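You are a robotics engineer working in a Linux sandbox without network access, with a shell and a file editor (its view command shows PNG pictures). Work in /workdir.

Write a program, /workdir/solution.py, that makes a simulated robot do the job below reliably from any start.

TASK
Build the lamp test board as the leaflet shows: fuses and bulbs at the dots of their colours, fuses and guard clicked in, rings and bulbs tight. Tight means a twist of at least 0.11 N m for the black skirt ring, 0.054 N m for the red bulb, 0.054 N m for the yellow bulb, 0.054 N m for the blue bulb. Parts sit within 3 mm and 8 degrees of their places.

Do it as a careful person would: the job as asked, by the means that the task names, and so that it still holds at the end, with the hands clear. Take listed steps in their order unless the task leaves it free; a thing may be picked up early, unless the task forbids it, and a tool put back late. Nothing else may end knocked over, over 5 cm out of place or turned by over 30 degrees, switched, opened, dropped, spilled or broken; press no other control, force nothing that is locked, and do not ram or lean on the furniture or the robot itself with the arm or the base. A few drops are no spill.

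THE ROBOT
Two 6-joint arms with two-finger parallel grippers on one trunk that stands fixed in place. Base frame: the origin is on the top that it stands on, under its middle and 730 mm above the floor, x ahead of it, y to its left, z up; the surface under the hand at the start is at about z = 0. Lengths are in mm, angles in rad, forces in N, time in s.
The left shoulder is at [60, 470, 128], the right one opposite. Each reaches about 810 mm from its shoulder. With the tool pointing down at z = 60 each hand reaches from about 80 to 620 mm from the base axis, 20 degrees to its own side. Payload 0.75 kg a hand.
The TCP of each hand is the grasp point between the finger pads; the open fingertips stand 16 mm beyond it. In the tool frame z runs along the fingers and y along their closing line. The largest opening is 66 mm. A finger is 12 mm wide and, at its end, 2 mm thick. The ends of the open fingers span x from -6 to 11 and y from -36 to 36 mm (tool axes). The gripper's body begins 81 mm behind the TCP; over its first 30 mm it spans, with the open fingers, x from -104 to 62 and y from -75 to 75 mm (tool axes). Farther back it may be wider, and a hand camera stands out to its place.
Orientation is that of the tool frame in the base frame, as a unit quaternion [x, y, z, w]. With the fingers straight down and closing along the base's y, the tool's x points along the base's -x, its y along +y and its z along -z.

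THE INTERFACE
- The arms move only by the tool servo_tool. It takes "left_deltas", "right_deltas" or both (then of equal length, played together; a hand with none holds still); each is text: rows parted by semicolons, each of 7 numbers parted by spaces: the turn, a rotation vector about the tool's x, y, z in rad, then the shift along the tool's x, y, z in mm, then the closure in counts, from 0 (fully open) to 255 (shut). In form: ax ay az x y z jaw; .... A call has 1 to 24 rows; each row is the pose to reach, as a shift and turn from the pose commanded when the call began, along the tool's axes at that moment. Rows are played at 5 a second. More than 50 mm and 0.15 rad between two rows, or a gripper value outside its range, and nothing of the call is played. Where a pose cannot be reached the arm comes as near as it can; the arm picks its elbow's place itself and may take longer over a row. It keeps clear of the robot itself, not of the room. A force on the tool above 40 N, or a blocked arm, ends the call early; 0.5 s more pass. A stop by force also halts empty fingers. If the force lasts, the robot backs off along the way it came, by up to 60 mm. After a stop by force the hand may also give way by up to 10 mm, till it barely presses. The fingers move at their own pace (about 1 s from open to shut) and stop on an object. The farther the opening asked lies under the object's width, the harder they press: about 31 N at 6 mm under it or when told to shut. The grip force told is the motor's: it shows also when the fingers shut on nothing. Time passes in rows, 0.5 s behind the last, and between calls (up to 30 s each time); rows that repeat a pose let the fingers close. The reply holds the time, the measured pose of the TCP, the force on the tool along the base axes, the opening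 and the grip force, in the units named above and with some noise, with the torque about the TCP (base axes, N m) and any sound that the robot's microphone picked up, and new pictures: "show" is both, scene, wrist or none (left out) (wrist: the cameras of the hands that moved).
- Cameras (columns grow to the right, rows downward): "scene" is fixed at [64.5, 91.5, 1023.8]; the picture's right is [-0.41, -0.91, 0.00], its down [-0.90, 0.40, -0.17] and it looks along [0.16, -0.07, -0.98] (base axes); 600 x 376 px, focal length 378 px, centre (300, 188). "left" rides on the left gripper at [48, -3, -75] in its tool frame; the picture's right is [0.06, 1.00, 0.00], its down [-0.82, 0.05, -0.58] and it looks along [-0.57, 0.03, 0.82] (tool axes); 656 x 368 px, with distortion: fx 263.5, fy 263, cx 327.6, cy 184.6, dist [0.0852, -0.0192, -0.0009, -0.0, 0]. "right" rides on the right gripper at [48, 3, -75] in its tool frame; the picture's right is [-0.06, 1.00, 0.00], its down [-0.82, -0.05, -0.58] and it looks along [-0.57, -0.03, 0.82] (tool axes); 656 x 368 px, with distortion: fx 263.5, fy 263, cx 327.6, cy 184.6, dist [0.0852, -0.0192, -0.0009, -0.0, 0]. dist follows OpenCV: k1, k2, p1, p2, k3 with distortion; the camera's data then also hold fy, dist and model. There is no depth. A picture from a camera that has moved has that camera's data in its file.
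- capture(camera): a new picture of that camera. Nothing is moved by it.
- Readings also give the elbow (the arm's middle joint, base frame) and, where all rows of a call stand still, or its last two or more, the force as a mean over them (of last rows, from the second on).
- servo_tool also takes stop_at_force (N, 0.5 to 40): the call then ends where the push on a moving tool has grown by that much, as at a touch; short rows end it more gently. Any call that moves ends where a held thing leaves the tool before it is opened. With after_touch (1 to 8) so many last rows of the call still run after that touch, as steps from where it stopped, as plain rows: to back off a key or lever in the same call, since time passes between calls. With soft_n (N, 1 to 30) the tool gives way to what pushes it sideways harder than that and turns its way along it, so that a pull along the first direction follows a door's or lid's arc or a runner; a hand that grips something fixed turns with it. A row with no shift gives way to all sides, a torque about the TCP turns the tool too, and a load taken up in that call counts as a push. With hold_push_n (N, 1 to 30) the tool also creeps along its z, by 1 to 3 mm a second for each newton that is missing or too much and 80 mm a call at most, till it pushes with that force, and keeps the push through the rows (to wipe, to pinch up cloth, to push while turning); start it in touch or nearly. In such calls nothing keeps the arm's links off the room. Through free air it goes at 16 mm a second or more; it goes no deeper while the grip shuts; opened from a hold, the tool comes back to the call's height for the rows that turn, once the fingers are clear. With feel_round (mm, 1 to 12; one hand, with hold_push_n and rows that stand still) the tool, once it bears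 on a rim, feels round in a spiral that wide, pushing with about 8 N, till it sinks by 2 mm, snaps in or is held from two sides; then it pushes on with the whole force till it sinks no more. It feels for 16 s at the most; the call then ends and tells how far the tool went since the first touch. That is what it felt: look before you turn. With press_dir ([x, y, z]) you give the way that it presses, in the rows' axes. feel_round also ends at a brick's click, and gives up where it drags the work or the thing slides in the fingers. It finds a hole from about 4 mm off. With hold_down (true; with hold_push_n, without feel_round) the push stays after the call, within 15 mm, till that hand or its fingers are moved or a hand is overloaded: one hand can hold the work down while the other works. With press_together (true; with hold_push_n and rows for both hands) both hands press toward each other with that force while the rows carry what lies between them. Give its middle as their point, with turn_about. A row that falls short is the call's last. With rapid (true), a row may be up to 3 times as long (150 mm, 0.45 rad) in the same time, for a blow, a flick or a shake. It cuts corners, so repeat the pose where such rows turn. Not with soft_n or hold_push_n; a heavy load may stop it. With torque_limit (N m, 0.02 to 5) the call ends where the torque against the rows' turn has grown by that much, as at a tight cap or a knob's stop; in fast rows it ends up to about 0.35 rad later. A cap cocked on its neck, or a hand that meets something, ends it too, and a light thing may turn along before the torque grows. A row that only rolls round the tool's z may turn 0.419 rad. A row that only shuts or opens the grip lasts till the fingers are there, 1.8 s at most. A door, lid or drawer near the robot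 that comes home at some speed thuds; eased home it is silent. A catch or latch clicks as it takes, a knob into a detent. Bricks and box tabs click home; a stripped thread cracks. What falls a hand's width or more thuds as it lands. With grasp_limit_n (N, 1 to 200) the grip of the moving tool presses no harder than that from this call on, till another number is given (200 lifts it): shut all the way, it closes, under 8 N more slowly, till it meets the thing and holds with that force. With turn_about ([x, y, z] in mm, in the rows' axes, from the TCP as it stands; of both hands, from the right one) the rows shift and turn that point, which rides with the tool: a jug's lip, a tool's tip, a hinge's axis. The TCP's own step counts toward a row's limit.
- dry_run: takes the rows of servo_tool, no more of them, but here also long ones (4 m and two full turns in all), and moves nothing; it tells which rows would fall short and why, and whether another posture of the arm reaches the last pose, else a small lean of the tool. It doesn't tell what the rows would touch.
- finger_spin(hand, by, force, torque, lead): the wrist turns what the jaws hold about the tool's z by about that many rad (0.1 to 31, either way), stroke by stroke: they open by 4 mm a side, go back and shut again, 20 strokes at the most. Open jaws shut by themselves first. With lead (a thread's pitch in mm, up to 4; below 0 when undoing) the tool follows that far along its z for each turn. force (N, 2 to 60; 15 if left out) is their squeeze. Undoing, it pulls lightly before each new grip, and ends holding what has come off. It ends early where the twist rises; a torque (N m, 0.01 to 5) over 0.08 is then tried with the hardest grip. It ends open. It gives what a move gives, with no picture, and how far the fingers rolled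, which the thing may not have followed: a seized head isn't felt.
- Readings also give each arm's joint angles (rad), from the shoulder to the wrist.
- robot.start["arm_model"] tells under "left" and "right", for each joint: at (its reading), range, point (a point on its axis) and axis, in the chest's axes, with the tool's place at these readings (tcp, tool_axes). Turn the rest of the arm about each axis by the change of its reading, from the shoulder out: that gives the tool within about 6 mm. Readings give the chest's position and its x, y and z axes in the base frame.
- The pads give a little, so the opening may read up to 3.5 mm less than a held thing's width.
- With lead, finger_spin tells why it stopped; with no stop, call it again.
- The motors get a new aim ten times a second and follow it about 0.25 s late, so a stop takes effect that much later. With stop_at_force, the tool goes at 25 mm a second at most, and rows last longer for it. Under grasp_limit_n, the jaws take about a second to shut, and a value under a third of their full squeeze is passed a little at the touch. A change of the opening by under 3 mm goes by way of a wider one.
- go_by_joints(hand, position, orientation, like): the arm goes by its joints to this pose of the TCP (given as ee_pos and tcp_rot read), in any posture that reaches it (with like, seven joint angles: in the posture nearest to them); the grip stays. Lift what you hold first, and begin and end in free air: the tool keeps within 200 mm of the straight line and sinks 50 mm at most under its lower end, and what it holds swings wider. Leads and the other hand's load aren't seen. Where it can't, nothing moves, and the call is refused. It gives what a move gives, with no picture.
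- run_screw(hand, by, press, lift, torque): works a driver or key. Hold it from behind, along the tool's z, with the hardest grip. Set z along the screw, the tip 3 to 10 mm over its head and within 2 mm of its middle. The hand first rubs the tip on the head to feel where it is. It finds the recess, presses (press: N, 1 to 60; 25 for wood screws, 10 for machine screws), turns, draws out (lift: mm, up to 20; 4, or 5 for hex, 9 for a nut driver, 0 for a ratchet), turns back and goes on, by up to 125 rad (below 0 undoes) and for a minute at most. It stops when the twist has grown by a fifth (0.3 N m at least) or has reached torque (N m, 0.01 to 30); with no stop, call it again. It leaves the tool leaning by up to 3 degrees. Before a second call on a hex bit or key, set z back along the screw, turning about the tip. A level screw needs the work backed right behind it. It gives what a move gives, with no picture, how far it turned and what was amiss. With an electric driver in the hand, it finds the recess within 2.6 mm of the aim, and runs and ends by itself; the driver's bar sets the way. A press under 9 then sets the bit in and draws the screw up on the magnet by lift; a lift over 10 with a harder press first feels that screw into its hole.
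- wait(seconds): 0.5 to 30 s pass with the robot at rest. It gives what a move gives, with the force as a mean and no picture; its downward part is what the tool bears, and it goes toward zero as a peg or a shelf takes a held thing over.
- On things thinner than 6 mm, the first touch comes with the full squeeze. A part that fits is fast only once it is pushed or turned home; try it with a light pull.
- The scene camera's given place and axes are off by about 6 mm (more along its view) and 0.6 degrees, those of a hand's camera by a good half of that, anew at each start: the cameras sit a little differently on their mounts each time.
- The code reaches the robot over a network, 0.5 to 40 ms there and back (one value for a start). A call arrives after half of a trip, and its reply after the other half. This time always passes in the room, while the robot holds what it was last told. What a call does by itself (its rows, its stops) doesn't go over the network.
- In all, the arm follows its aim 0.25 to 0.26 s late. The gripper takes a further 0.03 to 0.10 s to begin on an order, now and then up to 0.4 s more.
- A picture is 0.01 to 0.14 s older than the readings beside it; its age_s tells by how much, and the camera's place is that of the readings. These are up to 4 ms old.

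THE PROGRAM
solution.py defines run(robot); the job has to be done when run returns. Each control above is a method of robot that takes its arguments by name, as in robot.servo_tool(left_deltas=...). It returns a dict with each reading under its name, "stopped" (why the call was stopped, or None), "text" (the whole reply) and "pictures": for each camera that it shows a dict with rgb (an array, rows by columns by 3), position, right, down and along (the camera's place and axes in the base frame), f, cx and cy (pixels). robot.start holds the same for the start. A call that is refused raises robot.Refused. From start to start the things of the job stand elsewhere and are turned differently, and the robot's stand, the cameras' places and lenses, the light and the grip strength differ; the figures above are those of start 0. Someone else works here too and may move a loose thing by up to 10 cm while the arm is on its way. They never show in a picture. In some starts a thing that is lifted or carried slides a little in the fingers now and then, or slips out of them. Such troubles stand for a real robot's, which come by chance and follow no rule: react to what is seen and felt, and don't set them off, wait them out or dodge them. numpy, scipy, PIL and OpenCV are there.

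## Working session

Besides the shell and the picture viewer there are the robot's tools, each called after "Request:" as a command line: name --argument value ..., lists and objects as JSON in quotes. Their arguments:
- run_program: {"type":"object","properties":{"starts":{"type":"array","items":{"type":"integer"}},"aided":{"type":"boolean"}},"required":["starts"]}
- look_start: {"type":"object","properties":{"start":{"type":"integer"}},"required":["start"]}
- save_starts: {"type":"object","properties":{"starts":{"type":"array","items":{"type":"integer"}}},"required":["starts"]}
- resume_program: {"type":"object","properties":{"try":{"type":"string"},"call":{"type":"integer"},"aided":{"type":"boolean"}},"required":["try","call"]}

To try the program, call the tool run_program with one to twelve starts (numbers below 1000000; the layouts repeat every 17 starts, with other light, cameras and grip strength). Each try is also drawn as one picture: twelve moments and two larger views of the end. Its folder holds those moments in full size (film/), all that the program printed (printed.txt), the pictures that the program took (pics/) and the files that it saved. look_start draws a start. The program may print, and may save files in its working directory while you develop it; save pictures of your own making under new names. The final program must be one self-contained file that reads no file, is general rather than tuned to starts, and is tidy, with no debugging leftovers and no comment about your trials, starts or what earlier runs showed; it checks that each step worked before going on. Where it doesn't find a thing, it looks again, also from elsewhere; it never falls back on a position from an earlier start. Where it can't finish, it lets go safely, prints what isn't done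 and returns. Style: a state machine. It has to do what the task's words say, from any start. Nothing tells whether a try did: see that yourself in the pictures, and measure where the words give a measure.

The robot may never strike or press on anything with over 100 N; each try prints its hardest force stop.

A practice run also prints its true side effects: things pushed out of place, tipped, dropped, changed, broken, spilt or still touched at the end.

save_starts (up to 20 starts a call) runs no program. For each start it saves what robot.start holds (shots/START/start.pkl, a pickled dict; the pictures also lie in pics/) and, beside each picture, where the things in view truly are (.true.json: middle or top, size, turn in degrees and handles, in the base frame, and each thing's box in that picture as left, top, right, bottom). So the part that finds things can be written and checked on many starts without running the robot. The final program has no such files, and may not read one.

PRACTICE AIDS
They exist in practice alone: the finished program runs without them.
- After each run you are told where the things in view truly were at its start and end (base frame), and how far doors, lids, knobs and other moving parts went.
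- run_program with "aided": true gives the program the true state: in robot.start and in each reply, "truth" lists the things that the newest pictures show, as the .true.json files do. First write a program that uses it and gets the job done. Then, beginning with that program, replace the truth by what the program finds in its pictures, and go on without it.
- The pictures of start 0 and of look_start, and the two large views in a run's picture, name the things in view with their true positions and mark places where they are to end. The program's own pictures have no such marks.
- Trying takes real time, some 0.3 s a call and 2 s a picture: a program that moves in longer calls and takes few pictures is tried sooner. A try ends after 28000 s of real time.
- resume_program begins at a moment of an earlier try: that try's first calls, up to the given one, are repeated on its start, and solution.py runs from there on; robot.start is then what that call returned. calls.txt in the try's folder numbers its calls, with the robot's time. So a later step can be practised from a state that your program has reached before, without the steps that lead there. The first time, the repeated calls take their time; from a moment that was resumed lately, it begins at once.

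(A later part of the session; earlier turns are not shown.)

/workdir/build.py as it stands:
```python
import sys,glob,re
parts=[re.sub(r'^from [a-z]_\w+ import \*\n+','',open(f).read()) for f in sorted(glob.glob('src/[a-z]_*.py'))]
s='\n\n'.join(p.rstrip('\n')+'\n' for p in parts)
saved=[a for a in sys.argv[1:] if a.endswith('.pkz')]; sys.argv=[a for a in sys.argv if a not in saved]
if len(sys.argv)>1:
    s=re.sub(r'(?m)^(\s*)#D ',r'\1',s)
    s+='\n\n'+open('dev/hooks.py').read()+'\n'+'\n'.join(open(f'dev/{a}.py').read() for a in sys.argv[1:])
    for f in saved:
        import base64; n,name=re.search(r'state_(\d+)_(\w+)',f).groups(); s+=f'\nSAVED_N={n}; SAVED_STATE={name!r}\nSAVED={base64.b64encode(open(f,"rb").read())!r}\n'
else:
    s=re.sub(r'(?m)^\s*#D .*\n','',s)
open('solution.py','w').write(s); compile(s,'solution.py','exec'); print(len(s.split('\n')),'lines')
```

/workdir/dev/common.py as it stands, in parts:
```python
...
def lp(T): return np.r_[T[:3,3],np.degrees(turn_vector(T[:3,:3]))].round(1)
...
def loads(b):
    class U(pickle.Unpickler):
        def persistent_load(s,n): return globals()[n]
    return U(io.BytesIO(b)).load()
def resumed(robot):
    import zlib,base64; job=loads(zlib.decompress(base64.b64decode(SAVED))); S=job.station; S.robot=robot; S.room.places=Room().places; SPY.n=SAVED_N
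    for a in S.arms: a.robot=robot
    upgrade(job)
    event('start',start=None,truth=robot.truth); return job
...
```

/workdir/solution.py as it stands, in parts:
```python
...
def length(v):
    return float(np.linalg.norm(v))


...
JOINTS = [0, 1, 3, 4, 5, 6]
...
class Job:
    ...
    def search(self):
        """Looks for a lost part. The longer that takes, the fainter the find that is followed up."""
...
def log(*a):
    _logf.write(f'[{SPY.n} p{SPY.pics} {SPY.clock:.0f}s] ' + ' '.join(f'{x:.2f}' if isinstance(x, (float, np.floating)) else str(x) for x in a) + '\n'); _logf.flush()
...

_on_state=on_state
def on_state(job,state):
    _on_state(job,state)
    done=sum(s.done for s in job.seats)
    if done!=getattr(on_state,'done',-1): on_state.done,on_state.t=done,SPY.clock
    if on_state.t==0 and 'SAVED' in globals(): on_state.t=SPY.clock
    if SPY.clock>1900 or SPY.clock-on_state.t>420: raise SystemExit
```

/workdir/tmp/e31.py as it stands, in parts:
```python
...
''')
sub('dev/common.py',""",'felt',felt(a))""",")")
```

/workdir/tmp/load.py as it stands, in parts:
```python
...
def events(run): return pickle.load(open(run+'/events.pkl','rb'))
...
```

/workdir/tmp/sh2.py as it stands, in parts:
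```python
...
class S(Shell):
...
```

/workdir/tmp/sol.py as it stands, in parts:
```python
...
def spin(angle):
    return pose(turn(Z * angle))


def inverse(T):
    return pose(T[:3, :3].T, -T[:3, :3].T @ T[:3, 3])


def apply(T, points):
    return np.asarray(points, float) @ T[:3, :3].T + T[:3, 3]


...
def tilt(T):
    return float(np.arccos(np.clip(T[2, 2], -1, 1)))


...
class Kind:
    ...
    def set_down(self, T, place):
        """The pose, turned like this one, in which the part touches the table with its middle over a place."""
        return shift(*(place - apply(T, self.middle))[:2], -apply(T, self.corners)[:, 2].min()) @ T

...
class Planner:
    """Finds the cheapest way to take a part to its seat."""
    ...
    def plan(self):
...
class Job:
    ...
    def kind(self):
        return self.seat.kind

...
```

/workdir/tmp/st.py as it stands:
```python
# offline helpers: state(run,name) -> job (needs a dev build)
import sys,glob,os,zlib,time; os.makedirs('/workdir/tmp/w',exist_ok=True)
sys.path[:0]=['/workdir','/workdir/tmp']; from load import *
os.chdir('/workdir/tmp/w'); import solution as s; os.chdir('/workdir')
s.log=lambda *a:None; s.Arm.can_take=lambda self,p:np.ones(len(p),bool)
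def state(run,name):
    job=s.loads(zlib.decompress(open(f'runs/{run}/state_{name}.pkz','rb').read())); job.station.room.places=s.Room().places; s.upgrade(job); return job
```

```bash
cd /workdir && cat src/c_arm.py src/d_fingers.py
```

```text
from b_view import *

# ---------------------------------------------------------------- the arms

JOINTS = [0, 1, 3, 4, 5, 6]
OPEN = 66.0
FINGER_END = 16.0
STIFFNESS = np.array([43.0, 265.0, 227.0, 10.0, 37.0, 10.0]) * 1000  # N mm per rad
FRICTION = np.array([5.0, 12.0, 9.0, 1.5, 2.0, 4.5]) / 1000  # rad by which a moving joint trails its aim
SLIDING, TOUCH = 0.011, 0.014  # the shoulder's lead that lets it sink, and that on top of it for a light push
ROLL = np.eye(6)[5]
ROW_SHIFT, ROW_TURN, ROWS_A_CALL = 40.0, 0.125, 21


class Trouble(Exception):
    """A step did not go as planned."""


class Chain:
    """The geometry of one arm."""

    def __init__(self, model, chest):
        at, points, axes = (np.array(model[key], float)[JOINTS] for key in ("at", "point", "axis"))
        self.limits = np.array(model["range"], float)[JOINTS]
        self.shoulder = points[1] + np.round(chest)
        self.sense = np.sign(axes[0, 2])
        upper = turn(-Y * at[1]) @ turn(-axes[0] * at[0]) @ (points[2] - points[1])
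        self.upper = upper * [1, 0, 1]
        self.fore = length(points[4] - points[2])
        self.hand = length(model["tcp"] - points[4])

    def frames(self, q):
        """The tool's pose, and a point on each joint's axis with that axis."""
        links = (0 * Z, self.upper, self.fore * Z, 0 * Z, 0 * Z, self.hand * Z)
        roll = self.sense * Z
        R, place, points, axes = np.eye(3), self.shoulder, [], []
        for angle, axis, link in zip(q, (roll, Y, Y, roll, Y, roll), links):
            points.append(place)
            axes.append(R @ axis)
            R = R @ turn(axis * angle)
            place = place + R @ link
        return pose(R, place), np.array(points), np.array(axes)

    def tool(self, q):
        return self.frames(q)[0]

    def jacobian(self, q):
        T, points, axes = self.frames(q)
        return np.vstack([np.cross(axes, T[:3, 3] - points).T, axes.T])

    def solve(self, T, margin=None):
        """Joint angles of a tool pose; with a margin, None unless they keep that far from their limits."""
        wrist = T[:3, 3] - self.hand * T[:3, 2] - self.shoulder
        span, upper = length(wrist), length(self.upper)
        cosine = (span ** 2 - upper ** 2 - self.fore ** 2) / (2 * upper * self.fore)
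        bend = np.arccos(np.clip(cosine, -1, 1))
        crook = np.arctan2(self.upper[0], self.upper[2])
        lift = np.arctan2(self.fore * np.sin(bend), upper + self.fore * np.cos(bend))
        waist = heading(wrist)
        shoulder = np.arctan2(length(wrist[:2]), wrist[2]) - lift - crook
        R = (turn(Z * waist) @ turn(Y * (shoulder + bend + crook))).T @ T[:3, :3]
        q = np.array([waist, shoulder, bend + crook, np.arctan2(R[1, 2], R[0, 2]),
                      np.arccos(np.clip(R[2, 2], -1, 1)), np.arctan2(R[2, 1], -R[2, 0])])
        q[[0, 3, 5]] *= self.sense
        if margin is None:
            return q
        free = np.all(q > self.limits[:, 0] + margin) and np.all(q < self.limits[:, 1] - margin)
        return q if free and bend > 0.25 + margin and q[4] > 0.2 + margin and abs(q[3]) < 1.9 else None

    def sag(self, q):
        """How far each joint's aim lies from the joint under the arm's own weight."""
        elbow = (turn(Y * q[1]) @ self.upper)[0]
        fore = self.fore * np.sin(q[1] + q[2])
        return np.array([0, -0.0572 * elbow - 0.0242 * fore, -0.036 * fore, 0, 0, 0]) / 1000


class Arm:
    """One arm with its gripper. Poses are true ones: the joints' zero offsets are allowed for."""

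    def __init__(self, robot, name):
        start = robot.start
        self.robot, self.name = robot, name
        self.chain = Chain(start["arm_model"][name], start["chest position"])
        self.side = np.sign(self.chain.shoulder[1])
        self.offsets = np.zeros(6)
        self.jaw, self.snaps = OPEN, 0
        self.take(start)
        self.told_mount = inverse(self.chain.tool(self.q)) @ View(start["pictures"][name]).told
        self.mount = self.told_mount
        self.lose_aim()

    def take(self, reply):
        def reading(key):
            return reply[f"{self.name}_{key}"]

        q = np.array(reading("joint angles"))[JOINTS]
        T, rotation = self.chain.tool(q), Rotation.from_quat(reading("tcp_rot")).as_matrix()
        miss = np.r_[reading("ee_pos") - T[:3, 3], turn_vector(rotation @ T[:3, :3].T), np.zeros(6)]
        trust = np.repeat([1 / 0.06, 1 / 0.0007, 1 / 0.0006, 1 / 0.0006], 3)
        slopes = np.vstack([self.chain.jacobian(q), np.eye(6)]) * trust[:, None]
        self.q = q + np.linalg.lstsq(slopes, miss * trust, rcond=None)[0]
        self.width, self.grip = reading("width"), reading("grip_force")
        self.force, self.twist = np.array(reading("ft_force")), float(reading("torque") @ rotation[:, 2])
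        self.stopped = reply.get("stopped")
        self.snaps += any(line.startswith("heard") and ("snap" in line or "click" in line) for line in reply["text"].splitlines())

    def lose_aim(self):
        """The commanded pose is no longer known exactly."""
        self.aim = self.q + self.chain.sag(self.q)
        self.way = np.zeros(6)
        self.aim_known = False

    def fix_aim(self):
        """In free air: commands the pose outright, so that it is known again."""
        if self.aim_known:
            return
        aim = self.q + self.chain.sag(self.q)
        T = self.chain.tool(aim)
        try:
            reply = self.robot.go_by_joints(hand=self.name, position=T[:3, 3].tolist(), like=np.insert(aim, 2, 0).tolist(),
                                            orientation=Rotation.from_matrix(T[:3, :3]).as_quat().tolist())
        except self.robot.Refused:
            return
        self.take(reply)
        self.aim, self.aim_known = aim, not reply["stopped"]

    @property
    def tool(self):
        return self.chain.tool(self.q + self.offsets)

    def camera_at(self, q):
        return self.chain.tool(q + self.offsets) @ self.mount

    def solve(self, T, margin=None):
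        """Motor angles of a true tool pose."""
        q = self.chain.solve(T, margin)
        if q is None:
            return None
        q = q - self.offsets
        return q if margin is None else self.chain.solve(self.chain.tool(q), margin)

    def rows(self, aims):
        origin = inverse(self.chain.tool(self.aim))
        closure = int(np.clip(round((OPEN - self.jaw) / 0.26), 0, 255))
        rows, last = [], np.zeros(3)
        for aim in aims:
            step = pose_step(origin @ self.chain.tool(aim))
            last = min(step[3:], step[3:] - 2 * np.pi * unit(step[3:]), key=lambda vector: length(vector - last))
            rows.append(" ".join(f"{v:.5f}" for v in (*last, *step[:3])) + f" {closure}")
        return ";".join(rows)

    def play(self, aims, **options):
        """Plays joint aims as rows."""
        rows, last = [], self.aim
        for aim in aims:
            step = pose_step(inverse(self.chain.tool(last)) @ self.chain.tool(aim))
            count = 1 + int(max(length(step[:3]) / 47, length(step[3:]) / (0.143 if length(step[:5]) > 1e-6 else 0.41)))
            rows += [last + (aim - last) * (k + 1) / count for k in range(count)]
            last = aim
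        for first in range(0, len(rows), ROWS_A_CALL):
            part = rows[first:first + ROWS_A_CALL]
            reply = self.robot.servo_tool(**{f"{self.name}_deltas": self.rows(part)}, **options)
            self.take(reply)
            self.aim = part[-1]
            if reply["stopped"] or "out of reach" in reply["text"]:
                self.lose_aim()
                raise Trouble(f"the {self.name} arm stopped: {reply['stopped'] or 'it cannot get there'}")
        return reply

    def follow(self, path):
        """Takes the motors through these angles, with aims that lead by the sag and the friction."""
        lead, last, begin = self.aim - self.q - self.chain.sag(self.q), self.q, self.q
        way, aims = self.way, []
        for q in path:
            step = q - last
            toward = np.sign(step) * FRICTION * 0.85 - lead
            turning = (np.sign(step) != way) & (toward * step > 0)
            lead = lead + np.clip(toward, *np.outer([-1, 1], np.abs(step) * np.where(turning, 12.0, 0.03)))
            way = np.where(np.sign(step) == way, way, 0)
            aims.append(q + self.chain.sag(q) + lead)
            last = q
        self.play(aims)
        moved = (self.q - begin) * np.sign(step) > 0.0015
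        self.way = np.where(moved & (lead * step > 0), np.sign(step), 0)

    def between(self, first, last, share):
        """Motor angles part of the way along a straight line of the tool, which rolls the way its joint allows."""
        a, b = self.chain.tool(first), self.chain.tool(last)
        lean = turn(turn_vector(turn_onto(a[:3, 2], b[:3, 2])) * share)
        q = self.chain.solve(pose(lean @ a[:3, :3], a[:3, 3] + (b[:3, 3] - a[:3, 3]) * share))
        q[5] = first[5] + (last[5] - first[5]) * share
        return np.clip(q, *(self.chain.limits + (0.025, -0.025)).T)

    def straight(self, first, last, pace=ROW_SHIFT):
        """Motor angles, row by row, on the straight way between two postures, easing in and out."""
        a, b = self.chain.tool(first), self.chain.tool(last)
        distance = length(b[:3, 3] - a[:3, 3])
        poses = [self.chain.tool(self.between(first, last, share)) for share in np.linspace(0, 1, 5)]
        angle = sum(length(pose_step(inverse(p) @ n)[3:]) for p, n in zip(poses, poses[1:]))
        count = max(1, int(np.ceil(max(1.3 * distance / pace, 1.1 * angle / ROW_TURN) + min(distance / 8, 2.0))))
        speed = np.minimum(np.minimum(np.arange(count) + 1, 0.6 * (count - np.arange(count))), np.clip(count / 4, 1.5, 3))
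        return [self.between(first, last, share) for share in np.cumsum(speed) / speed.sum()]

    def move(self, goal, pace=ROW_SHIFT):
        self.follow(self.straight(self.q, self.solve(goal), pace))

    @property
    def home(self):
        """A posture that is far from all limits."""
        return self.solve(pointing_down((260, 250 * self.side, 200), -0.8 * self.side))

    def retreat(self, rise):
        """Lifts the tool. Where the arm cannot go straight up, it also makes for home."""
        for share in (0, 0.15, 0.4):
            with contextlib.suppress(Trouble):
                return self.follow(self.straight(self.q, self.between(self.solve(raised(self.tool, rise)), self.home, share), 20.0))
        raise Trouble(f"the {self.name} arm is stuck")

    def can_take(self, postures):
        """Asks the robot which of these neighbouring postures the arm can take without meeting the robot itself."""
        way = [self.between(self.aim, self.home, 0.5), self.home, self.between(self.home, postures[0], 0.5)]
        reply = self.robot.dry_run(**{f"{self.name}_deltas": self.rows(way + list(postures))})
        short = re.search(r"fall short: row ([\d, ]+)", reply["text"])
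        #D if short: log('  dry', reply['text'])
        rows = [int(row) for row in re.findall(r"\d+", short[1])] if short else []
        return np.array([len(way) + index + 1 not in rows for index in range(len(postures))])

    def wrist_trim(self, aside):
        """The turn of the wrist, which has the least friction, that shifts the tool sideways by this much."""
        trim = np.linalg.lstsq(self.chain.jacobian(self.q + self.offsets)[:3, 3:5], aside, rcond=0.2)[0]
        return np.r_[0, 0, 0, trim, trim[0] * -np.cos(self.q[4])]

    def shoulder_way(self):
        """How the tool moves for each rad that the shoulder alone lowers it."""
        return self.chain.jacobian(self.q + self.offsets)[:3, 1]

    def aside(self, goal):
        """How far beside a goal the shoulder alone would lower the tool."""
        miss, way = goal[:3, 3] - self.tool[:3, 3], self.shoulder_way()
        return miss - way * miss[2] / way[2]

    def resting_aim(self):
        """The aim with which the shoulder and the elbow stick where they are."""
        return np.r_[self.aim[0], (self.q + self.chain.sag(self.q))[1:3], self.aim[3:]]

    def sinking_aim(self, lead):
        """The aim with which the shoulder sinks by this angle or pushes, while the elbow is only braced."""
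        return self.resting_aim() + [0, SLIDING + lead, 0.4 * lead, 0, 0, 0]

    def trim(self, goal, within):
        """Trims the wrist till the shoulder would lower the tool onto the goal. Tiny steps need a leap of the roll."""
        aim = self.resting_aim()
        for _ in range(7):
            miss, twist = self.aside(goal), pose_step(inverse(self.tool) @ goal)[5] * self.chain.sense
            if length(miss) <= within and abs(twist) < 0.014 * within:
                return
            aim = aim + 0.8 * (self.wrist_trim(miss) + twist * ROLL)
            #D if _ >= globals().get('TRIMS', 5): state(self, 'trim', goal, miss, twist * 1000, self.q)
            self.play([aim - np.copysign(0.04, self.q[5]) * ROLL, aim, aim])

    def line_up(self, goal, above, within):
        """Brings the tool so far above a goal that the shoulder alone can do the rest."""
        q = self.solve(goal)
        way = self.chain.jacobian(q + self.offsets)[:3, 1]
        self.follow(self.straight(self.q, q + np.eye(6)[1] * above / way[2], 25.0))
        self.trim(goal, within)

    def sink(self, gate, depth=0.0):
        """Lowers the tool through a pose and so far beyond it, or till it rests on something with a light push.

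        Only the shoulder is driven, as that shoves nothing aside; the wrist makes up for its arc afterwards.
        """
        extra, made_up = 0.0, 0.0
        for _ in range(10):
            before, way = self.tool[2, 3], self.shoulder_way()
            beyond = gate[2, 3] - before
            if beyond > depth - 0.9:
                return
            lead = min((beyond - depth) / way[2] + extra, TOUCH)
            trim = self.wrist_trim(way * [1, 1, 0] / way[2] * max(beyond - made_up, 0))
            made_up = max(beyond, made_up)
            self.play([self.sinking_aim(share * lead) + trim for share in (0.5, 1)])
            if before - self.tool[2, 3] < 0.7:
                if lead == TOUCH:
                    return
                extra += 0.004

    def wiggle(self, angle):
        """Rolls the tool to and fro under a light push."""
        for way in (angle, -angle):
            self.play([self.sinking_aim(TOUCH) + way * share * ROLL for share in (0.5, 1, 1, 0.5, 0)])

    def rest(self):
        """Takes the push off the tool where it stands."""
        self.play([self.q + self.chain.sag(self.q)])
        self.way = np.zeros(6)

    def press(self, force):
        """Pushes straight down on what the tool rests on."""
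        lead = self.chain.jacobian(self.q + self.offsets)[2] * -force / STIFFNESS
        aim = self.q + self.chain.sag(self.q) + lead + np.eye(6)[1] * SLIDING * 0.6
        self.play([(self.aim + aim) / 2, aim, aim])

    def set_jaw(self, opening, squeeze=200):
        self.jaw = opening
        self.play([self.aim], grasp_limit_n=squeeze)

    def roll(self, angle, pace, **options):
        """Turns the last joint alone to this angle, by so many rad a row; tells whether the torque stopped it."""
        count = int(abs(angle - self.aim[5]) / pace) + 1
        try:
            self.play(list(np.linspace(self.aim, np.r_[self.aim[:5], angle], count + 1)[1:]), **options)
        except Trouble:
            if "torque" not in (self.stopped or ""):
                raise
            self.aim = self.q
        return bool(self.stopped)
from c_arm import *

# ---------------------------------------------------------------- the fingers in their own camera

# Corners of a finger in the tool's axes; y counts from its inner face.
TIP_NEAR, TIP_FAR, TIP_OUTER = (8.4, 0, 15.3), (-1.15, 0, 15.3), (8.63, 1.97, 15.3)
ROOT_FAR, MIDDLE_OUTER = (-19.2, 5.07, -35), (13.85, 13.08, -10)
FINGER_BODIES = (
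    np.array([TIP_NEAR, TIP_FAR, TIP_OUTER, (-1.2, 2, 15.3), (-32, 8.6, -70), (-32, 26, -70), (18.5, 23, -32),
              (19, 5, -38), (20, 26, -66), (20, 7, -66)]),
    np.array([(x, y, z) for y in (5.2, 24.5) for x, z in ((19, -38), (26.5, -45), (30, -50), (32, -55), (32, -60),
                                                          (28, -66), (0, -80))]),
)


def on_fingers(points, width):
    return [(np.asarray(points, float) + Y * width / 2) * [1, side, 1] for side in (-1, 1)]


def finger_edges(width):
    darker = -unit([1, 0.6, 0.2])
    edges = []
    for side, (near, far, outer, root, middle) in zip(
            (-1, 1), on_fingers([TIP_NEAR, TIP_FAR, TIP_OUTER, ROOT_FAR, MIDDLE_OUTER], width)):
        edges += [line(near, far, side * Y, darker, 1.0)[1:-1], line(far, root, side * Y, darker)[1:],
                  line(outer, middle, -X, darker, 1.5)[1:]]
    return joined(edges)


def hide_fingers(view, mount, width, grow=2):
    for body in FINGER_BODIES:
        for corners in on_fingers(body, width):
            view.cover(view.hidden, apply(inverse(mount), corners), grow)


def fit_fingers(view, mount, width):
    """Fits the outline of the fingers; the values are the camera's step from this mount."""
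    edges = finger_edges(width)
    spread = [5, 5, 7, 0.007, 0.007, 0.007]

    def place(values):
        return inverse(mount @ step_pose(values))

    starts = [np.r_[x, y, z, 0, 0, 0] for x in (-3, 3) for y in (-3, 3) for z in (-5, 5)]
    fits = [Fit(view, lambda eye: edges, place, spread, (20, 12, 6, 2.5), start=start) for start in starts]
    return max(fits, key=lambda fit: fit.support)
```

```bash
cd /workdir && python3 build.py common t10 && cat > tmp/rt.py <<'EOF'
# offline righting test
from st import *
cases=[('028_start103','238_recover'),('028_start104','380_recover'),('028_start111','369_recover'),('028_start112','306_recover'),('028_start113','352_recover'),('028_start105','527_recover'),('028_start106','441_recover')]
for run,name in cases:
    job=state(run,name); S=job.station; kind=job.kind; E=events('runs/'+run); n=int(name.split('_')[0])
    ts=[t for e in E if e['n']>n for t in e.get('truth') or [] if t['name'].split()[-1]==kind.name.split()[-1] and t['tilt']>35]
    t=ts[0]; print(run,kind.name,t['centre'],t['yaw'],t['tilt'])
    for rest,_ in kind.spills:
        if abs(np.degrees(s.tilt(rest))-t['tilt'])>20: continue
        for yaw in (0,90,180,270):
            T=kind.set_down(s.spin(np.radians(t['yaw']+yaw))@rest,np.array(t['centre'])); job.part.pose=T; job.grip=None; out=''; t0=time.time()
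            for k in range(4):
                P=s.Planner(S,job.part,S.board@job.seat.pose,[]).plan()
                if P.arm is None: out+=' NONE'; break
                a,b=P.source@s.inverse(P.grip),P.target@s.inverse(P.grip)
                out+=f" | {P.arm.name[0]} c{P.cost:.1f} lean {np.degrees(np.pi-s.tilt(a)):.0f}->{np.degrees(np.pi-s.tilt(b)):.0f} tilt {np.degrees(s.tilt(P.source)):.0f}->{np.degrees(s.tilt(P.target)):.0f} fall {s.apply(P.target,kind.corners)[:,2].min():.1f} @{P.target[:2,3].round()}"
                if P.final: break
                job.part.pose=P.target if P.outcome is None else P.outcome
            print(f'   {yaw} {time.time()-t0:.0f}s',out)
EOF
cd tmp && timeout 550 python3 rt.py
```

```text
2603 lines
028_start103 cream foot [195.0, 92.0, 12.0] -98.0 180
   0 1s  | l c1.7 lean 40->34 tilt 180->106 fall 0.0 @[172. -15.] | r c1.8 lean 40->34 tilt 90->16 fall 2.3 @[152.  77.] | l c0.2 lean 0->0 tilt 0->0 fall 19.0 @[329.  17.]
   90 1s  | l c1.7 lean 40->34 tilt 180->106 fall -0.0 @[172. -15.] | r c1.8 lean 40->34 tilt 90->16 fall 2.3 @[152.  77.] | l c0.2 lean 0->0 tilt 0->0 fall 19.0 @[329.  17.]
   180 1s  | l c1.7 lean 40->34 tilt 180->106 fall -0.0 @[172. -15.] | r c1.8 lean 40->34 tilt 90->16 fall 2.3 @[152.  77.] | l c0.2 lean 0->0 tilt 0->0 fall 19.0 @[329.  17.]
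   270 1s  | l c1.7 lean 40->34 tilt 180->106 fall 0.0 @[172. -15.] | r c1.8 lean 40->34 tilt 90->16 fall 2.3 @[152.  77.] | l c0.2 lean 0->0 tilt 0->0 fall 19.0 @[329.  17.]
028_start104 brass shell [56.0, -177.0, 15.0] 157.0 90
   0 1s  | r c1.7 lean 40->34 tilt 90->16 fall -0.0 @[273. -36.] | r c0.0 lean 0->0 tilt 0->0 fall 27.0 @[183. -43.]
   90 0s  | r c2.7 lean 20->43 tilt 90->27 fall 1.0 @[ 262. -204.] | r c0.1 lean 0->0 tilt 0->0 fall 27.0 @[183. -43.]
   180 1s  | r c1.8 lean 40->34 tilt 90->16 fall -0.0 @[273. -36.] | r c0.0 lean 0->0 tilt 0->0 fall 27.0 @[183. -43.]
   270 0s  | r c2.7 lean 32->43 tilt 90->16 fall 0.0 @[273. -36.] | r c0.0 lean 0->0 tilt 0->0 fall 27.0 @[183. -43.]
028_start111 brass shell [199.0, 37.0, 15.0] -98.0 90
   0 1s  | r c2.1 lean 32->43 tilt 90->16 fall -0.0 @[191. 156.] | l c0.0 lean 0->0 tilt 0->0 fall 27.0 @[326. 163.]
   90 1s  | l c2.0 lean 32->43 tilt 90->16 fall 2.7 @[331. 261.] | l c0.0 lean 0->0 tilt 0->0 fall 27.0 @[326. 163.]
   180 0s  | l c2.3 lean 32->43 tilt 90->16 fall 2.7 @[331. 261.] | l c0.0 lean 0->0 tilt 0->0 fall 27.0 @[326. 163.]
   270 1s  | l c1.7 lean 40->34 tilt 90->16 fall 0.0 @[326. 268.] | l c0.0 lean 0->0 tilt 0->0 fall 27.0 @[326. 163.]
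028_start112 brass shell [469.0, -293.0, 15.0] -2.0 90
   0 1s  | r c2.1 lean 32->43 tilt 90->16 fall 0.0 @[ 304. -220.] | r c0.0 lean 0->0 tilt 0->0 fall 27.0 @[ 311. -114.]
   90 1s  | r c1.8 lean 40->34 tilt 90->16 fall 0.0 @[ 244. -218.] | r c0.1 lean 0->0 tilt 0->0 fall 27.0 @[ 311. -114.]
   180 1s  | r c1.8 lean 40->34 tilt 90->16 fall 0.0 @[ 244. -218.] | r c0.1 lean 0->0 tilt 0->0 fall 27.0 @[ 311. -114.]
   270 1s  | r c1.7 lean 40->34 tilt 90->16 fall 0.0 @[ 250. -212.] | r c0.0 lean 0->0 tilt 0->0 fall 27.0 @[ 311. -114.]
028_start113 brass shell [111.0, -72.0, 15.0] 154.0 90
   0 0s  | r c2.3 lean 20->43 tilt 90->27 fall 1.0 @[113. -97.] | l c0.6 lean 9->9 tilt 0->0 fall 27.0 @[267.  96.]
   90 1s  | r c1.7 lean 40->34 tilt 90->16 fall 0.0 @[120.  92.] | l c0.0 lean 0->0 tilt 0->0 fall 27.0 @[267.  96.]
   180 1s  | r c1.8 lean 32->43 tilt 90->16 fall -0.0 @[134.  44.] | l c0.0 lean 0->0 tilt 0->0 fall 27.0 @[267.  96.]
   270 1s  | l c1.8 lean 40->34 tilt 90->16 fall 0.0 @[120.  92.] | l c0.0 lean 0->0 tilt 0->0 fall 27.0 @[267.  96.]
028_start105 black ring [216.0, -125.0, 22.0] 163.0 94
   0 1s  | r c1.6 lean 40->34 tilt 93->19 fall -0.0 @[167.  27.] | l c0.0 lean 0->0 tilt 0->0 fall 33.0 @[320. 183.]
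   90 0s  | r c8.2 lean 20->54 tilt 93->19 fall 1.1 @[137.  67.] | l c0.0 lean 0->0 tilt 0->0 fall 33.0 @[320. 183.]
   180 0s  | r c1.6 lean 40->34 tilt 93->19 fall -0.0 @[167.  27.] | l c0.0 lean 0->0 tilt 0->0 fall 33.0 @[320. 183.]
   270 0s  | r c11.3 lean 20->54 tilt 93->19 fall 1.1 @[137.  67.] | l c0.0 lean 0->0 tilt 0->0 fall 33.0 @[320. 183.]
028_start106 black ring [426.0, -181.0, 14.0] 178.0 180
   0 2s  | r c1.6 lean 40->34 tilt 180->106 fall 0.0 @[187.  17.] | l c1.8 lean 32->43 tilt 90->16 fall 0.0 @[140.  49.] | r c0.2 lean 0->0 tilt 0->0 fall 33.0 @[330. -30.]
   90 1s  | r c1.6 lean 40->34 tilt 180->106 fall 0.0 @[187.  17.] | l c1.8 lean 32->43 tilt 90->16 fall -0.0 @[140.  49.] | r c0.2 lean 0->0 tilt 0->0 fall 33.0 @[330. -30.]
   180 2s  | r c1.6 lean 40->34 tilt 180->106 fall 0.0 @[187.  17.] | l c1.8 lean 32->43 tilt 90->16 fall 0.0 @[140.  49.] | r c0.2 lean 0->0 tilt 0->0 fall 33.0 @[330. -30.]
   270 2s  | r c1.6 lean 40->34 tilt 180->106 fall 0.0 @[187.  17.] | l c1.8 lean 32->43 tilt 90->16 fall 0.0 @[140.  49.] | r c0.2 lean 0->0 tilt 0->0 fall 33.0 @[330. -30.]
```

```bash
cd /workdir && python3 - <<'EOF'
s=open('build.py').read()
old=s[s.index("    for f in saved:"):s.index("else:")]
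new='''    if saved: s+='\\nSAVED=[]\\n'
    for f in saved:
        import base64; n,name=re.search(r'state_(\\d+)_(\\w+)',f).groups(); s+=f'SAVED.append(({n},{name!r},{base64.b64encode(open(f,"rb").read())!r}))\\n'
'''
open('build.py','w').write(s.replace(old,new))
c=open('dev/common.py').read()
c=c.replace("import zlib,base64; job=loads(zlib.decompress(base64.b64decode(SAVED))); S=job.station;",
"""import zlib,base64; global SAVED_STATE
    SAVED_N,SAVED_STATE,job=min(((n,name,loads(zlib.decompress(base64.b64decode(b)))) for n,name,b in SAVED),key=lambda e:sum(length(a.q-np.array(robot.start[a.name+'_joint angles'])[JOINTS]) for a in e[2].station.arms))
    S=job.station;""")
open('dev/common.py','w').write(c)
open('dev/t12.py','w').write('''_on_state=on_state
def on_state(job,state):
    _on_state(job,state)
    if not hasattr(on_state,'t'): on_state.t,on_state.part=SPY.clock,job.part
    if state.__name__=='choose' and getattr(on_state,'last','') in ('search','release'):
        k=job.kind.name.split(); log('AFTER',on_state.last,None if job.part.pose is None else lp(job.part.pose),[(t['centre'],t['tilt']) for t in SPY.truth or [] if t['name'].split()[-1]==k[-1] and t['name'].split()[0]==k[0]])
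    on_state.last=state.__name__
    if SPY.clock-on_state.t>400 or on_state.part.seat and on_state.part.seat.done: raise SystemExit
''')
EOF
python3 build.py common t12 runs/028_start103/state_238_recover.pkz runs/028_start104/state_380_recover.pkz runs/028_start111/state_369_recover.pkz runs/028_start112/state_306_recover.pkz runs/028_start113/state_352_recover.pkz runs/028_start105/state_527_recover.pkz runs/028_start106/state_441_recover.pkz runs/028_start107/state_145_recover.pkz; ls -la solution.py; ls -d runs/02[23]*; cat runs/023*/printed.txt | head
```

```text
2616 lines
-rw-r--r-- 1 agent agent 1113384 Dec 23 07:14 solution.py
runs/022_start61
runs/023_start61
cut off
```

Request:
resume_program --try "028_start103" --call 238 --aided true

```text
start 103: the program ran to its end; ended at 406 s after 17 calls; force stops 0; side effects: tb foot1 is still touched; picture: runs/029_start103/film.png
truly, at the start (base frame, mm): wooden lamp base middle [313.0, 111.0, 17.0], turned -92.0 degrees; cream holder foot middle [65.0, 220.0, 12.0], turned -9.0 degrees; brass lamp shell middle [110.0, 14.0, 13.0], turned 120.0 degrees; cream holder foot middle [149.0, 148.0, 12.0], turned -139.0 degrees; brass lamp shell middle [346.0, -82.0, 13.0], turned -23.0 degrees; cream holder foot middle [344.0, 338.0, 12.0], turned 54.0 degrees; brass lamp shell middle [465.0, -209.0, 13.0], turned -158.0 degrees; black skirt ring middle [243.0, -95.0, 14.0], turned -177.0 degrees; red bulb middle [442.0, 168.0, 41.0], turned -89.0 degrees; red fuse middle [420.0, -68.0, 14.0], turned -87.0 degrees; black skirt ring middle [327.0, -173.0, 14.0], turned -87.0 degrees; yellow bulb middle [444.0, 108.0, 41.0], turned -89.0 degrees; yellow fuse middle [414.0, 32.0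, 14.0], turned -87.0 degrees; black skirt ring middle [440.0, -141.0, 14.0], turned -83.0 degrees; blue bulb middle [463.0, 353.0, 37.0], turned -170.0 degrees; blue fuse middle [417.0, -18.0, 14.0], turned -87.0 degrees
truly, at the end (base frame, mm): wooden lamp base middle [313.0, 111.0, 17.0], turned -92.0 degrees; cream holder foot middle [338.0, 109.0, 31.0], turned 88.0 degrees; cream holder foot middle [194.0, 91.0, 52.0], turned -98.0 degrees; brass lamp shell middle [346.0, -82.0, 13.0], turned -23.0 degrees; cream holder foot middle [341.0, 204.0, 31.0], turned 88.0 degrees; brass lamp shell middle [465.0, -209.0, 13.0], turned -158.0 degrees; black skirt ring middle [206.0, -62.0, 14.0], turned -175.0 degrees; red bulb middle [442.0, 168.0, 41.0], turned -89.0 degrees; red fuse middle [273.0, 161.0, 31.0], turned -92.0 degrees; black skirt ring middle [327.0, -173.0, 14.0], turned -87.0 degrees; yellow bulb middle [444.0, 108.0, 41.0], turned -89.0 degrees; yellow fuse middle [271.0, 112.0, 31.0], turned -92.0 degrees; black skirt ring middle [440.0, -141.0, 14.0], turned -83.0 degrees; blue bulb middle [463.0, 353.0, 37.0], turned -170.0 degrees; blue fuse middle [269.0, 62.0, 31.0], turned -92.0 degrees; clear fuse guard middle [271.0, 112.0, 30.0], turned -92.0 degrees
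cut off
```

Request:
resume_program --try "028_start112" --call 306 --aided true

```text
start 112: the program ran to its end; ended at 440 s after 2 calls; force stops 0; side effects: none; picture: runs/030_start112/film.png
truly, at the start (base frame, mm): wooden lamp base middle [289.0, -15.0, 17.0], turned -90.0 degrees; cream holder foot middle [432.0, 267.0, 12.0], turned 18.0 degrees; brass lamp shell middle [170.0, -99.0, 13.0], turned -125.0 degrees; cream holder foot middle [315.0, 196.0, 12.0], turned -44.0 degrees; brass lamp shell middle [470.0, -261.0, 13.0], turned 56.0 degrees; cream holder foot middle [252.0, 315.0, 12.0], turned -117.0 degrees; brass lamp shell middle [489.0, 104.0, 13.0], turned 116.0 degrees; black skirt ring middle [88.0, -211.0, 14.0], turned -116.0 degrees; red bulb middle [421.0, 65.0, 41.0], turned -92.0 degrees; red fuse middle [416.0, -201.0, 14.0], turned -92.0 degrees; black skirt ring middle [288.0, -279.0, 14.0], turned -62.0 degrees; yellow bulb middle [419.0, 5.0, 41.0], turned -92.0 degrees; yellow fuse middle [419.0, -102.0, 14.0], turned -92.0 degrees; black skirt ring middle [395.0, -301.0, 14.0], turned 0.0 degrees; blue bulb middle [423.0, 125.0, 41.0], turned -92.0 degrees; blue fuse middle [417.0, -151.0, 14.0], turned -92.0 degrees
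truly, at the end (base frame, mm): wooden lamp base middle [289.0, -16.0, 17.0], turned -90.0 degrees; cream holder foot middle [313.0, -16.0, 31.0], turned -90.0 degrees; brass lamp shell middle [170.0, -99.0, 13.0], turned -125.0 degrees; cream holder foot middle [313.0, -110.0, 31.0], turned -90.0 degrees; brass lamp shell middle [469.0, -293.0, 15.0], turned -2.0 degrees; cream holder foot middle [313.0, 79.0, 31.0], turned -90.0 degrees; brass lamp shell middle [489.0, 104.0, 13.0], turned 116.0 degrees; black skirt ring middle [88.0, -211.0, 14.0], turned -116.0 degrees; red bulb middle [421.0, 65.0, 41.0], turned -92.0 degrees; red fuse middle [247.0, 34.0, 31.0], turned -90.0 degrees; yellow bulb middle [419.0, 5.0, 41.0], turned -92.0 degrees; yellow fuse middle [247.0, -15.0, 31.0], turned -90.0 degrees; black skirt ring middle [395.0, -301.0, 14.0], turned 0.0 degrees; blue bulb middle [423.0, 125.0, 41.0], turned -92.0 degrees; blue fuse middle [247.0, -65.0, 31.0], turned -90.0 degrees; clear fuse guard middle [247.0, -16.0, 30.0], turned -90.0 degrees
cut off
```

```bash
cd /workdir && cut -c1-230 runs/029_start103/log.txt; cut -c1-200 runs/030_start112/log.txt
```

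```text
[238 p0 0s] -- recover
[240 p0 368s] -- search
[243 p1 371s]   found [(np.float64(0.49), array([ 635., -273.,   41.])), (np.float64(0.51), array([530., -50.,  23.])), (np.float64(0.51), array([263.,  51.,  19.]))]
[245 p2 381s]   found [(np.float64(0.51), array([530., -50.,  23.])), (np.float64(0.51), array([263.,  51.,  19.])), (np.float64(0.76), array([188.,  97.,   8.]))]
[245 p2 381s] stock cream foot 0.76 (-7,5,-6;0) 179.69
[245 p2 381s] -- choose
[245 p2 381s] AFTER search [188.1  96.7  18.3 135.2 118.5   0.3] [([338.0, 109.0, 31.0], 0), ([195.0, 92.0, 12.0], 180), ([341.0, 204.0, 31.0], 0)]
[245 p2 381s] PLAN cream foot at the blue dot 1.66 left False [188.1  96.7  18.3 135.2 118.5   0.3] [172.3 -15.1  23.5 -26.1 131.2 -99.2] [  4.6  -0.    5.9  31.1 -31.2 -86. ]
[245 p2 381s] -- approach
[250 p3 399s]   seen 1.00 1.00 [-2.2  1.9 -5.5 -0.1  0.1 -0.2] (-5,2,-0;1) 179.62
[250 p3 399s] -- grasp
[253 p3 403s]   grasp [-0.74 -1.61 -0.74] w 65.50 0.20 F [-0.2 -2.3 -0.1] tw 0.09 lead [-0. -0.  0. -0.  2. -2.]
[254 p3 404s]   closed [-0.67 -1.62 -0.64] w 56.80 33.00 F [ 0.4 -2.3  0.7] tw 0.06 lead [-0.  0. -0.  1.  2. -5.]
[255 p3 406s] -- carry
[255 p3 406s] real 39.92 cpu 14.57 MB 147
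[306 p0 0s] -- recover
[308 p0 440s] -- search
[308 p0 440s] real 2.58 cpu 0.05 MB 102
```

```bash
cd /workdir && sed -i "s/SPY.n=SAVED_N/SPY.n=SAVED_N; SPY.clock=robot.start['clock']/" dev/common.py && cat > tmp/b28.sh <<'EOF'
python3 build.py common t12 runs/028_start103/state_238_recover.pkz runs/028_start104/state_380_recover.pkz runs/028_start111/state_369_recover.pkz runs/028_start112/state_306_recover.pkz runs/028_start113/state_352_recover.pkz runs/028_start105/state_527_recover.pkz runs/028_start106/state_441_recover.pkz runs/028_start107/state_145_recover.pkz
EOF
sh tmp/b28.sh
```

```text
2616 lines
```

Request:
resume_program --try "028_start103" --call 238 --aided true

```text
start 103: the program ran to its end; ended at 494 s after 82 calls; force stops 0; side effects: none; picture: runs/031_start103/film.png
truly, at the start (base frame, mm): wooden lamp base middle [313.0, 111.0, 17.0], turned -92.0 degrees; cream holder foot middle [65.0, 220.0, 12.0], turned -9.0 degrees; brass lamp shell middle [110.0, 14.0, 13.0], turned 120.0 degrees; cream holder foot middle [149.0, 148.0, 12.0], turned -139.0 degrees; brass lamp shell middle [346.0, -82.0, 13.0], turned -23.0 degrees; cream holder foot middle [344.0, 338.0, 12.0], turned 54.0 degrees; brass lamp shell middle [465.0, -209.0, 13.0], turned -158.0 degrees; black skirt ring middle [243.0, -95.0, 14.0], turned -177.0 degrees; red bulb middle [442.0, 168.0, 41.0], turned -89.0 degrees; red fuse middle [420.0, -68.0, 14.0], turned -87.0 degrees; black skirt ring middle [327.0, -173.0, 14.0], turned -87.0 degrees; yellow bulb middle [444.0, 108.0, 41.0], turned -89.0 degrees; yellow fuse middle [414.0, 32.0, 14.0], turned -87.0 degrees; black skirt ring middle [440.0, -141.0, 14.0], turned -83.0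 degrees; blue bulb middle [463.0, 353.0, 37.0], turned -170.0 degrees; blue fuse middle [417.0, -18.0, 14.0], turned -87.0 degrees
truly, at the end (base frame, mm): wooden lamp base middle [313.0, 111.0, 17.0], turned -92.0 degrees; cream holder foot middle [338.0, 109.0, 31.0], turned 88.0 degrees; brass lamp shell middle [110.0, 14.0, 13.0], turned 120.0 degrees; cream holder foot middle [334.0, 15.0, 31.0], turned -92.0 degrees; brass lamp shell middle [346.0, -82.0, 13.0], turned -23.0 degrees; brass lamp shell middle [465.0, -209.0, 13.0], turned -158.0 degrees; black skirt ring middle [206.0, -62.0, 14.0], turned -175.0 degrees; red bulb middle [442.0, 168.0, 41.0], turned -89.0 degrees; black skirt ring middle [327.0, -173.0, 14.0], turned -87.0 degrees; yellow bulb middle [444.0, 108.0, 41.0], turned -89.0 degrees; yellow fuse middle [271.0, 112.0, 31.0], turned -92.0 degrees; black skirt ring middle [440.0, -141.0, 14.0], turned -83.0 degrees; blue bulb middle [463.0, 353.0, 37.0], turned -170.0 degrees; blue fuse middle [269.0, 62.0, 31.0], turned -92.0 degrees; clear fuse guard middle [271.0, 112.0, 30.0], turned -92.0 degrees; fuse rest middle [415.0, -18.0, 7.0], turned -87.0 degrees
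cut off
```

Request:
resume_program --try "028_start112" --call 306 --aided true

```text
start 112: the program ran to its end; ended at 848 s after 157 calls; force stops 0; side effects: none; picture: runs/032_start112/film.png
truly, at the start (base frame, mm): wooden lamp base middle [289.0, -15.0, 17.0], turned -90.0 degrees; cream holder foot middle [432.0, 267.0, 12.0], turned 18.0 degrees; brass lamp shell middle [170.0, -99.0, 13.0], turned -125.0 degrees; cream holder foot middle [315.0, 196.0, 12.0], turned -44.0 degrees; brass lamp shell middle [470.0, -261.0, 13.0], turned 56.0 degrees; cream holder foot middle [252.0, 315.0, 12.0], turned -117.0 degrees; brass lamp shell middle [489.0, 104.0, 13.0], turned 116.0 degrees; black skirt ring middle [88.0, -211.0, 14.0], turned -116.0 degrees; red bulb middle [421.0, 65.0, 41.0], turned -92.0 degrees; red fuse middle [416.0, -201.0, 14.0], turned -92.0 degrees; black skirt ring middle [288.0, -279.0, 14.0], turned -62.0 degrees; yellow bulb middle [419.0, 5.0, 41.0], turned -92.0 degrees; yellow fuse middle [419.0, -102.0, 14.0], turned -92.0 degrees; black skirt ring middle [395.0, -301.0, 14.0], turned 0.0 degrees; blue bulb middle [423.0, 125.0, 41.0], turned -92.0 degrees; blue fuse middle [417.0, -151.0, 14.0], turned -92.0 degrees
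truly, at the end (base frame, mm): wooden lamp base middle [289.0, -16.0, 17.0], turned -90.0 degrees; cream holder foot middle [313.0, -15.0, 31.0], turned -90.0 degrees; brass lamp shell middle [314.0, -15.0, 40.0], turned -90.0 degrees; cream holder foot middle [313.0, -110.0, 31.0], turned -90.0 degrees; brass lamp shell middle [469.0, -293.0, 15.0], turned -2.0 degrees; cream holder foot middle [313.0, 79.0, 31.0], turned -90.0 degrees; brass lamp shell middle [314.0, 78.0, 40.0], turned 93.0 degrees; black skirt ring middle [88.0, -211.0, 14.0], turned -116.0 degrees; red bulb middle [417.0, 61.0, 41.0], turned -85.0 degrees; red fuse middle [247.0, 34.0, 31.0], turned -90.0 degrees; black skirt ring middle [288.0, -279.0, 14.0], turned -62.0 degrees; yellow bulb middle [420.0, 4.0, 41.0], turned -92.0 degrees; yellow fuse middle [247.0, -15.0, 31.0], turned -90.0 degrees; black skirt ring middle [395.0, -301.0, 14.0], turned 0.0 degrees; blue bulb middle [423.0, 124.0, 41.0], turned -91.0 degrees; blue fuse middle [247.0, -65.0, 31.0], turned -90.0 degrees
cut off
```

```bash
cd /workdir && grep -v -e '-- ' -e ' board ' runs/031_start103/log.txt | sed 's/np.float64//g; s/array//g; s/ F \[.*//' | cut -c1-200; echo; grep -v -e '-- ' -e ' board ' runs/032_start112/log.txt| sed 's/np.float64//g; s/array//g; s/ F \[.*//' | cut -c1-170 | head -30
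```

```text
[243 p1 370s]   found [((0.44), ([ 647., -304.,   21.]))]
[245 p2 380s]   found [((0.44), ([ 647., -304.,   21.])), ((0.75), ([189.,  96.,  10.]))]
[245 p2 380s] stock cream foot 0.75 (-6,4,-4;1) 179.77
[245 p2 380s] AFTER search [188.9  96.1  19.8 135.1 118.5   0. ] [([338.0, 109.0, 31.0], 0), ([195.0, 92.0, 12.0], 180), ([341.0, 204.0, 31.0], 0)]
[245 p2 380s] PLAN cream foot at the blue dot 1.66 left False [188.9  96.1  19.8 135.1 118.5   0. ] [172.3 -15.1  23.4 -26.2 130.9 -99.2] [  4.6  -0.    5.9  31.1 -31.4 -86.1]
[250 p3 395s]   seen 1.00 1.00 [-1.6  1.1 -4.1 -0.1  0.  -0.2] (-5,2,0;1) 179.69
[255 p3 401s]   grasp [-0.42  0.3  -1.21] w 65.50 0.00
[256 p3 402s]   closed [-0.23  0.5  -1.07] w 56.80 32.40
[260 p4 411s]   held 0.76 0.76 0 [-0.11 -0.43  0.29] [-0.25  0.93 -0.2 ] handle [-5.18  0.05 18.72]
[262 p4 413s]   lined [ 0.63 -1.02 11.64] w 56.80 32.80
[266 p4 417s]   sunk [ 0.68 -0.18 -2.28] w 56.80 32.70
[269 p4 420s] AFTER release [ 172.1  -14.8   20.1  -23.1  115.3 -114.5] [([181.0, -28.0, 19.0], 98)]
[269 p4 420s] PLAN cream foot at the blue dot 1.78 right False [ 172.1  -14.8   20.1  -23.1  115.3 -114.5] [151.6  77.3   7.6 -15.9   1.   -7.3] [  5.1   0.   11.6  97.3 -97.3 -45.7]
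[276 p5 433s]   seen 1.00 1.00 [  -1.    -0.8    3.4   -1.2  -11.9 -179.6] (-2,-0,0;-0) 97.97
[279 p5 437s]   grasp [-0.34 -0.24  0.14] w 65.80 0.20
[280 p5 438s]   closed [ 0.08 -0.21  0.14] w 57.00 32.50
[284 p6 447s]   held 0.83 0.83 0 [-1.08 -0.05 -0.41] [ 0.25 -0.69  0.33] handle [-9.07  0.29  0.4 ]
[285 p6 448s]   lined [-0.33  0.74 12.93] w 57.00 32.90
[291 p6 454s]   sunk [ 0.23 -0.26 -1.49] w 57.00 33.00
[294 p6 457s] AFTER release [152.   80.    0.   -0.    0.   -7.3] [([338.0, 109.0, 31.0], 0), ([157.0, 82.0, 12.0], 0), ([341.0, 204.0, 31.0], 0)]
[294 p6 457s] PLAN cream foot at the blue dot 0.17 left True [152.   80.    0.    0.    0.  172.7] [329.4  17.5  19.   -0.   -0.  -91.9] [   2.     0.    27.   109.6 -142.8   -0. ]
[301 p7 470s]   seen 0.79 1.00 [-0.3 -4.4  0.3 -0.3  0.1  0.6] (-4,2,0;0) 0.32
[304 p7 474s]   grasp [ 0.18  0.73 -0.87] w 53.00 0.10
[305 p7 475s]   closed [-0.45 -0.18 -0.44] w 34.80 32.70
[309 p8 483s]   held 0.91 0.91 0 [ 1.07 -0.08  0.66] [ 0.36 -0.02  0.1 ] handle [2.28 0.07 9.79]
[310 p8 484s]   lined [ 0.43 -0.72 13.07] w 34.80 33.50
[316 p8 490s]   sunk [ 0.5  -0.68 -0.65] w 34.80 33.00
[320 p9 494s] RESULT cream foot at the blue dot 0.91 [ 0.14 -0.13 -0.01] [-0.23  0.25 -0.04]   base 313,111 -92 | foot 95,24 z19-43 y0 t0
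[320 p9 494s] real 123.29 cpu 13.65 MB 147

[311 p1 444s]   found [((0.54), ([ 418., -159.,   15.])), ((0.6), ([601., -87.,  14.])), ((0.63), ([ 420., -124.,   34.]))]
[313 p2 457s]   found [((0.6), ([601., -87.,  14.])), ((0.63), ([ 420., -124.,   34.])), ((0.68), ([ 466., -302.,   15.]))]
[313 p2 457s] stock brass shell 0.68 (-1,-5,-0;-67) 90.06
[313 p2 457s] AFTER search [ 472.1 -286.8   14.6   84.4   58.2  -84.3] [([170.0, -99.0, 13.0], 0), ([469.0, -293.0, 15.0], 90), ([489.0, 104.0, 13.0], 0)]
[313 p2 457s] PLAN brass shell at the yellow dot 0.17 right True [ 167.4 -100.7   -1.3    0.5    0.4 -125.8] [312.9 -19.2  27.   -0.   -0.  -90.9] [  2.    0.   33.  155.
[318 p3 472s]   seen 0.74 1.00 [-0.8  0.8  1.   0.2 -0.2 -0.1] (-2,-2,-1;-1) 0.30
[321 p3 476s]   grasp [ 0.34  0.46 -1.18] w 46.10 0.10
[322 p3 477s]   closed [ 0.23  1.34 -1.04] w 27.90 33.00
[325 p4 482s]   held 0.76 0.76 0 [ 0.3   0.48 -0.37] [0.45 0.15 1.14] handle [ 2.54  0.05 10.46]
[328 p4 485s]   lined [ 0.33  0.09 19.45] w 27.90 32.90
[333 p4 490s]   sunk [1.08 0.52 2.54] w 27.90 33.40
[335 p4 493s]   sunk [ 0.85  1.41 -1.15] w 27.90 32.90
[339 p5 497s] RESULT brass shell at the yellow dot 0.87 [-0.78  0.36  0.77] [-0.25  0.26  0.  ]   base 289,-16 -90 | foot -1,24 z19-43 y0 t0 | shell -1,25 z27-52 y0 t0
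[339 p5 497s] PLAN brass shell at the red dot 0.63 left True [489.   98.5  -1.    0.1  -0.1 -61.9] [313.5  76.   27.   -0.   -0.  -90.9] [   5.1    0.    32.8   86.2 -149
[345 p6 509s]   seen 0.83 1.00 [ -0.   -0.1   0.   -0.7   0.4 178.4] (-0,-5,-2;1) 0.44
[349 p6 513s]   grasp [ 0.78 -0.48 -0.64] w 45.60 0.10
[350 p6 514s]   closed [-0.04 -0.18 -0.18] w 27.90 33.20
[353 p7 520s]   held 0.72 0.72 0 [ 1.92 -0.44  2.03] [ 0.47  0.86 -0.73] handle [ 4.53  0.09 13.28]
[354 p7 521s]   lined [ 0.44  0.12 19.75] w 27.70 32.90
[359 p7 526s]   sunk [-0.74 -0.53  2.33] w 27.70 33.00
[361 p7 529s]   sunk [-0.99 -0.73  2.16] w 27.70 33.10
[362 p8 530s]   held 0.98 0.98 0 [-1.5  -0.2   3.32] [ 0.14 -0.12 -0.21] handle [ 3.04 -0.1  16.6 ]
[362 p8 530s]   again [ 1.13  0.32 -0.85] [-0.55  0.98  0.18]   base 289,-16 -90 | foot -95,25 z19-43 y0 t0 | shell -94,25 z27-53 y183 t1
[366 p9 534s] RESULT brass shell at the red dot 0.94 [ 0.9  0.6 -0.5] [-0.35  0.15 -0.01]   base 289,-16 -90 | foot -95,24 z19-43 y0 t0 | shell -94,25 z27-52 y183 t0
[366 p9 534s] PLAN brass shell at the blue dot 1.86 right False [ 472.1 -286.8   14.6   84.4   58.2  -84.3] [ 176.7 -116.2    3.8  -13.5   11.5   98.4] [  11.6    0.    1
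[371 p10 543s]   seen 0.61 1.00 [  0.6   6.6  24.6 163.9 -15.4   2.1] (2,-7,-1;-4) 89.94
[374 p11 551s]   found [((0.63), ([ 419., -126.,   34.])), ((0.64), ([ 420., -174.,   33.])), ((0.66), ([ 407., -222.,   33.]))]
[376 p12 563s]   found [((0.63), ([ 419., -126.,   34.])), ((0.64), ([ 420., -174.,   33.])), ((0.66), ([ 407., -222.,   33.]))]
[379 p13 582s]   found [((0.63), ([ 419., -126.,   34.])), ((0.64), ([ 420., -174.,   33.])), ((0.66), ([ 407., -222.,   33.]))]
[379 p13 582s] stock brass shell 0.66 (none at [ 423. -223.   33.]) 90.23
```

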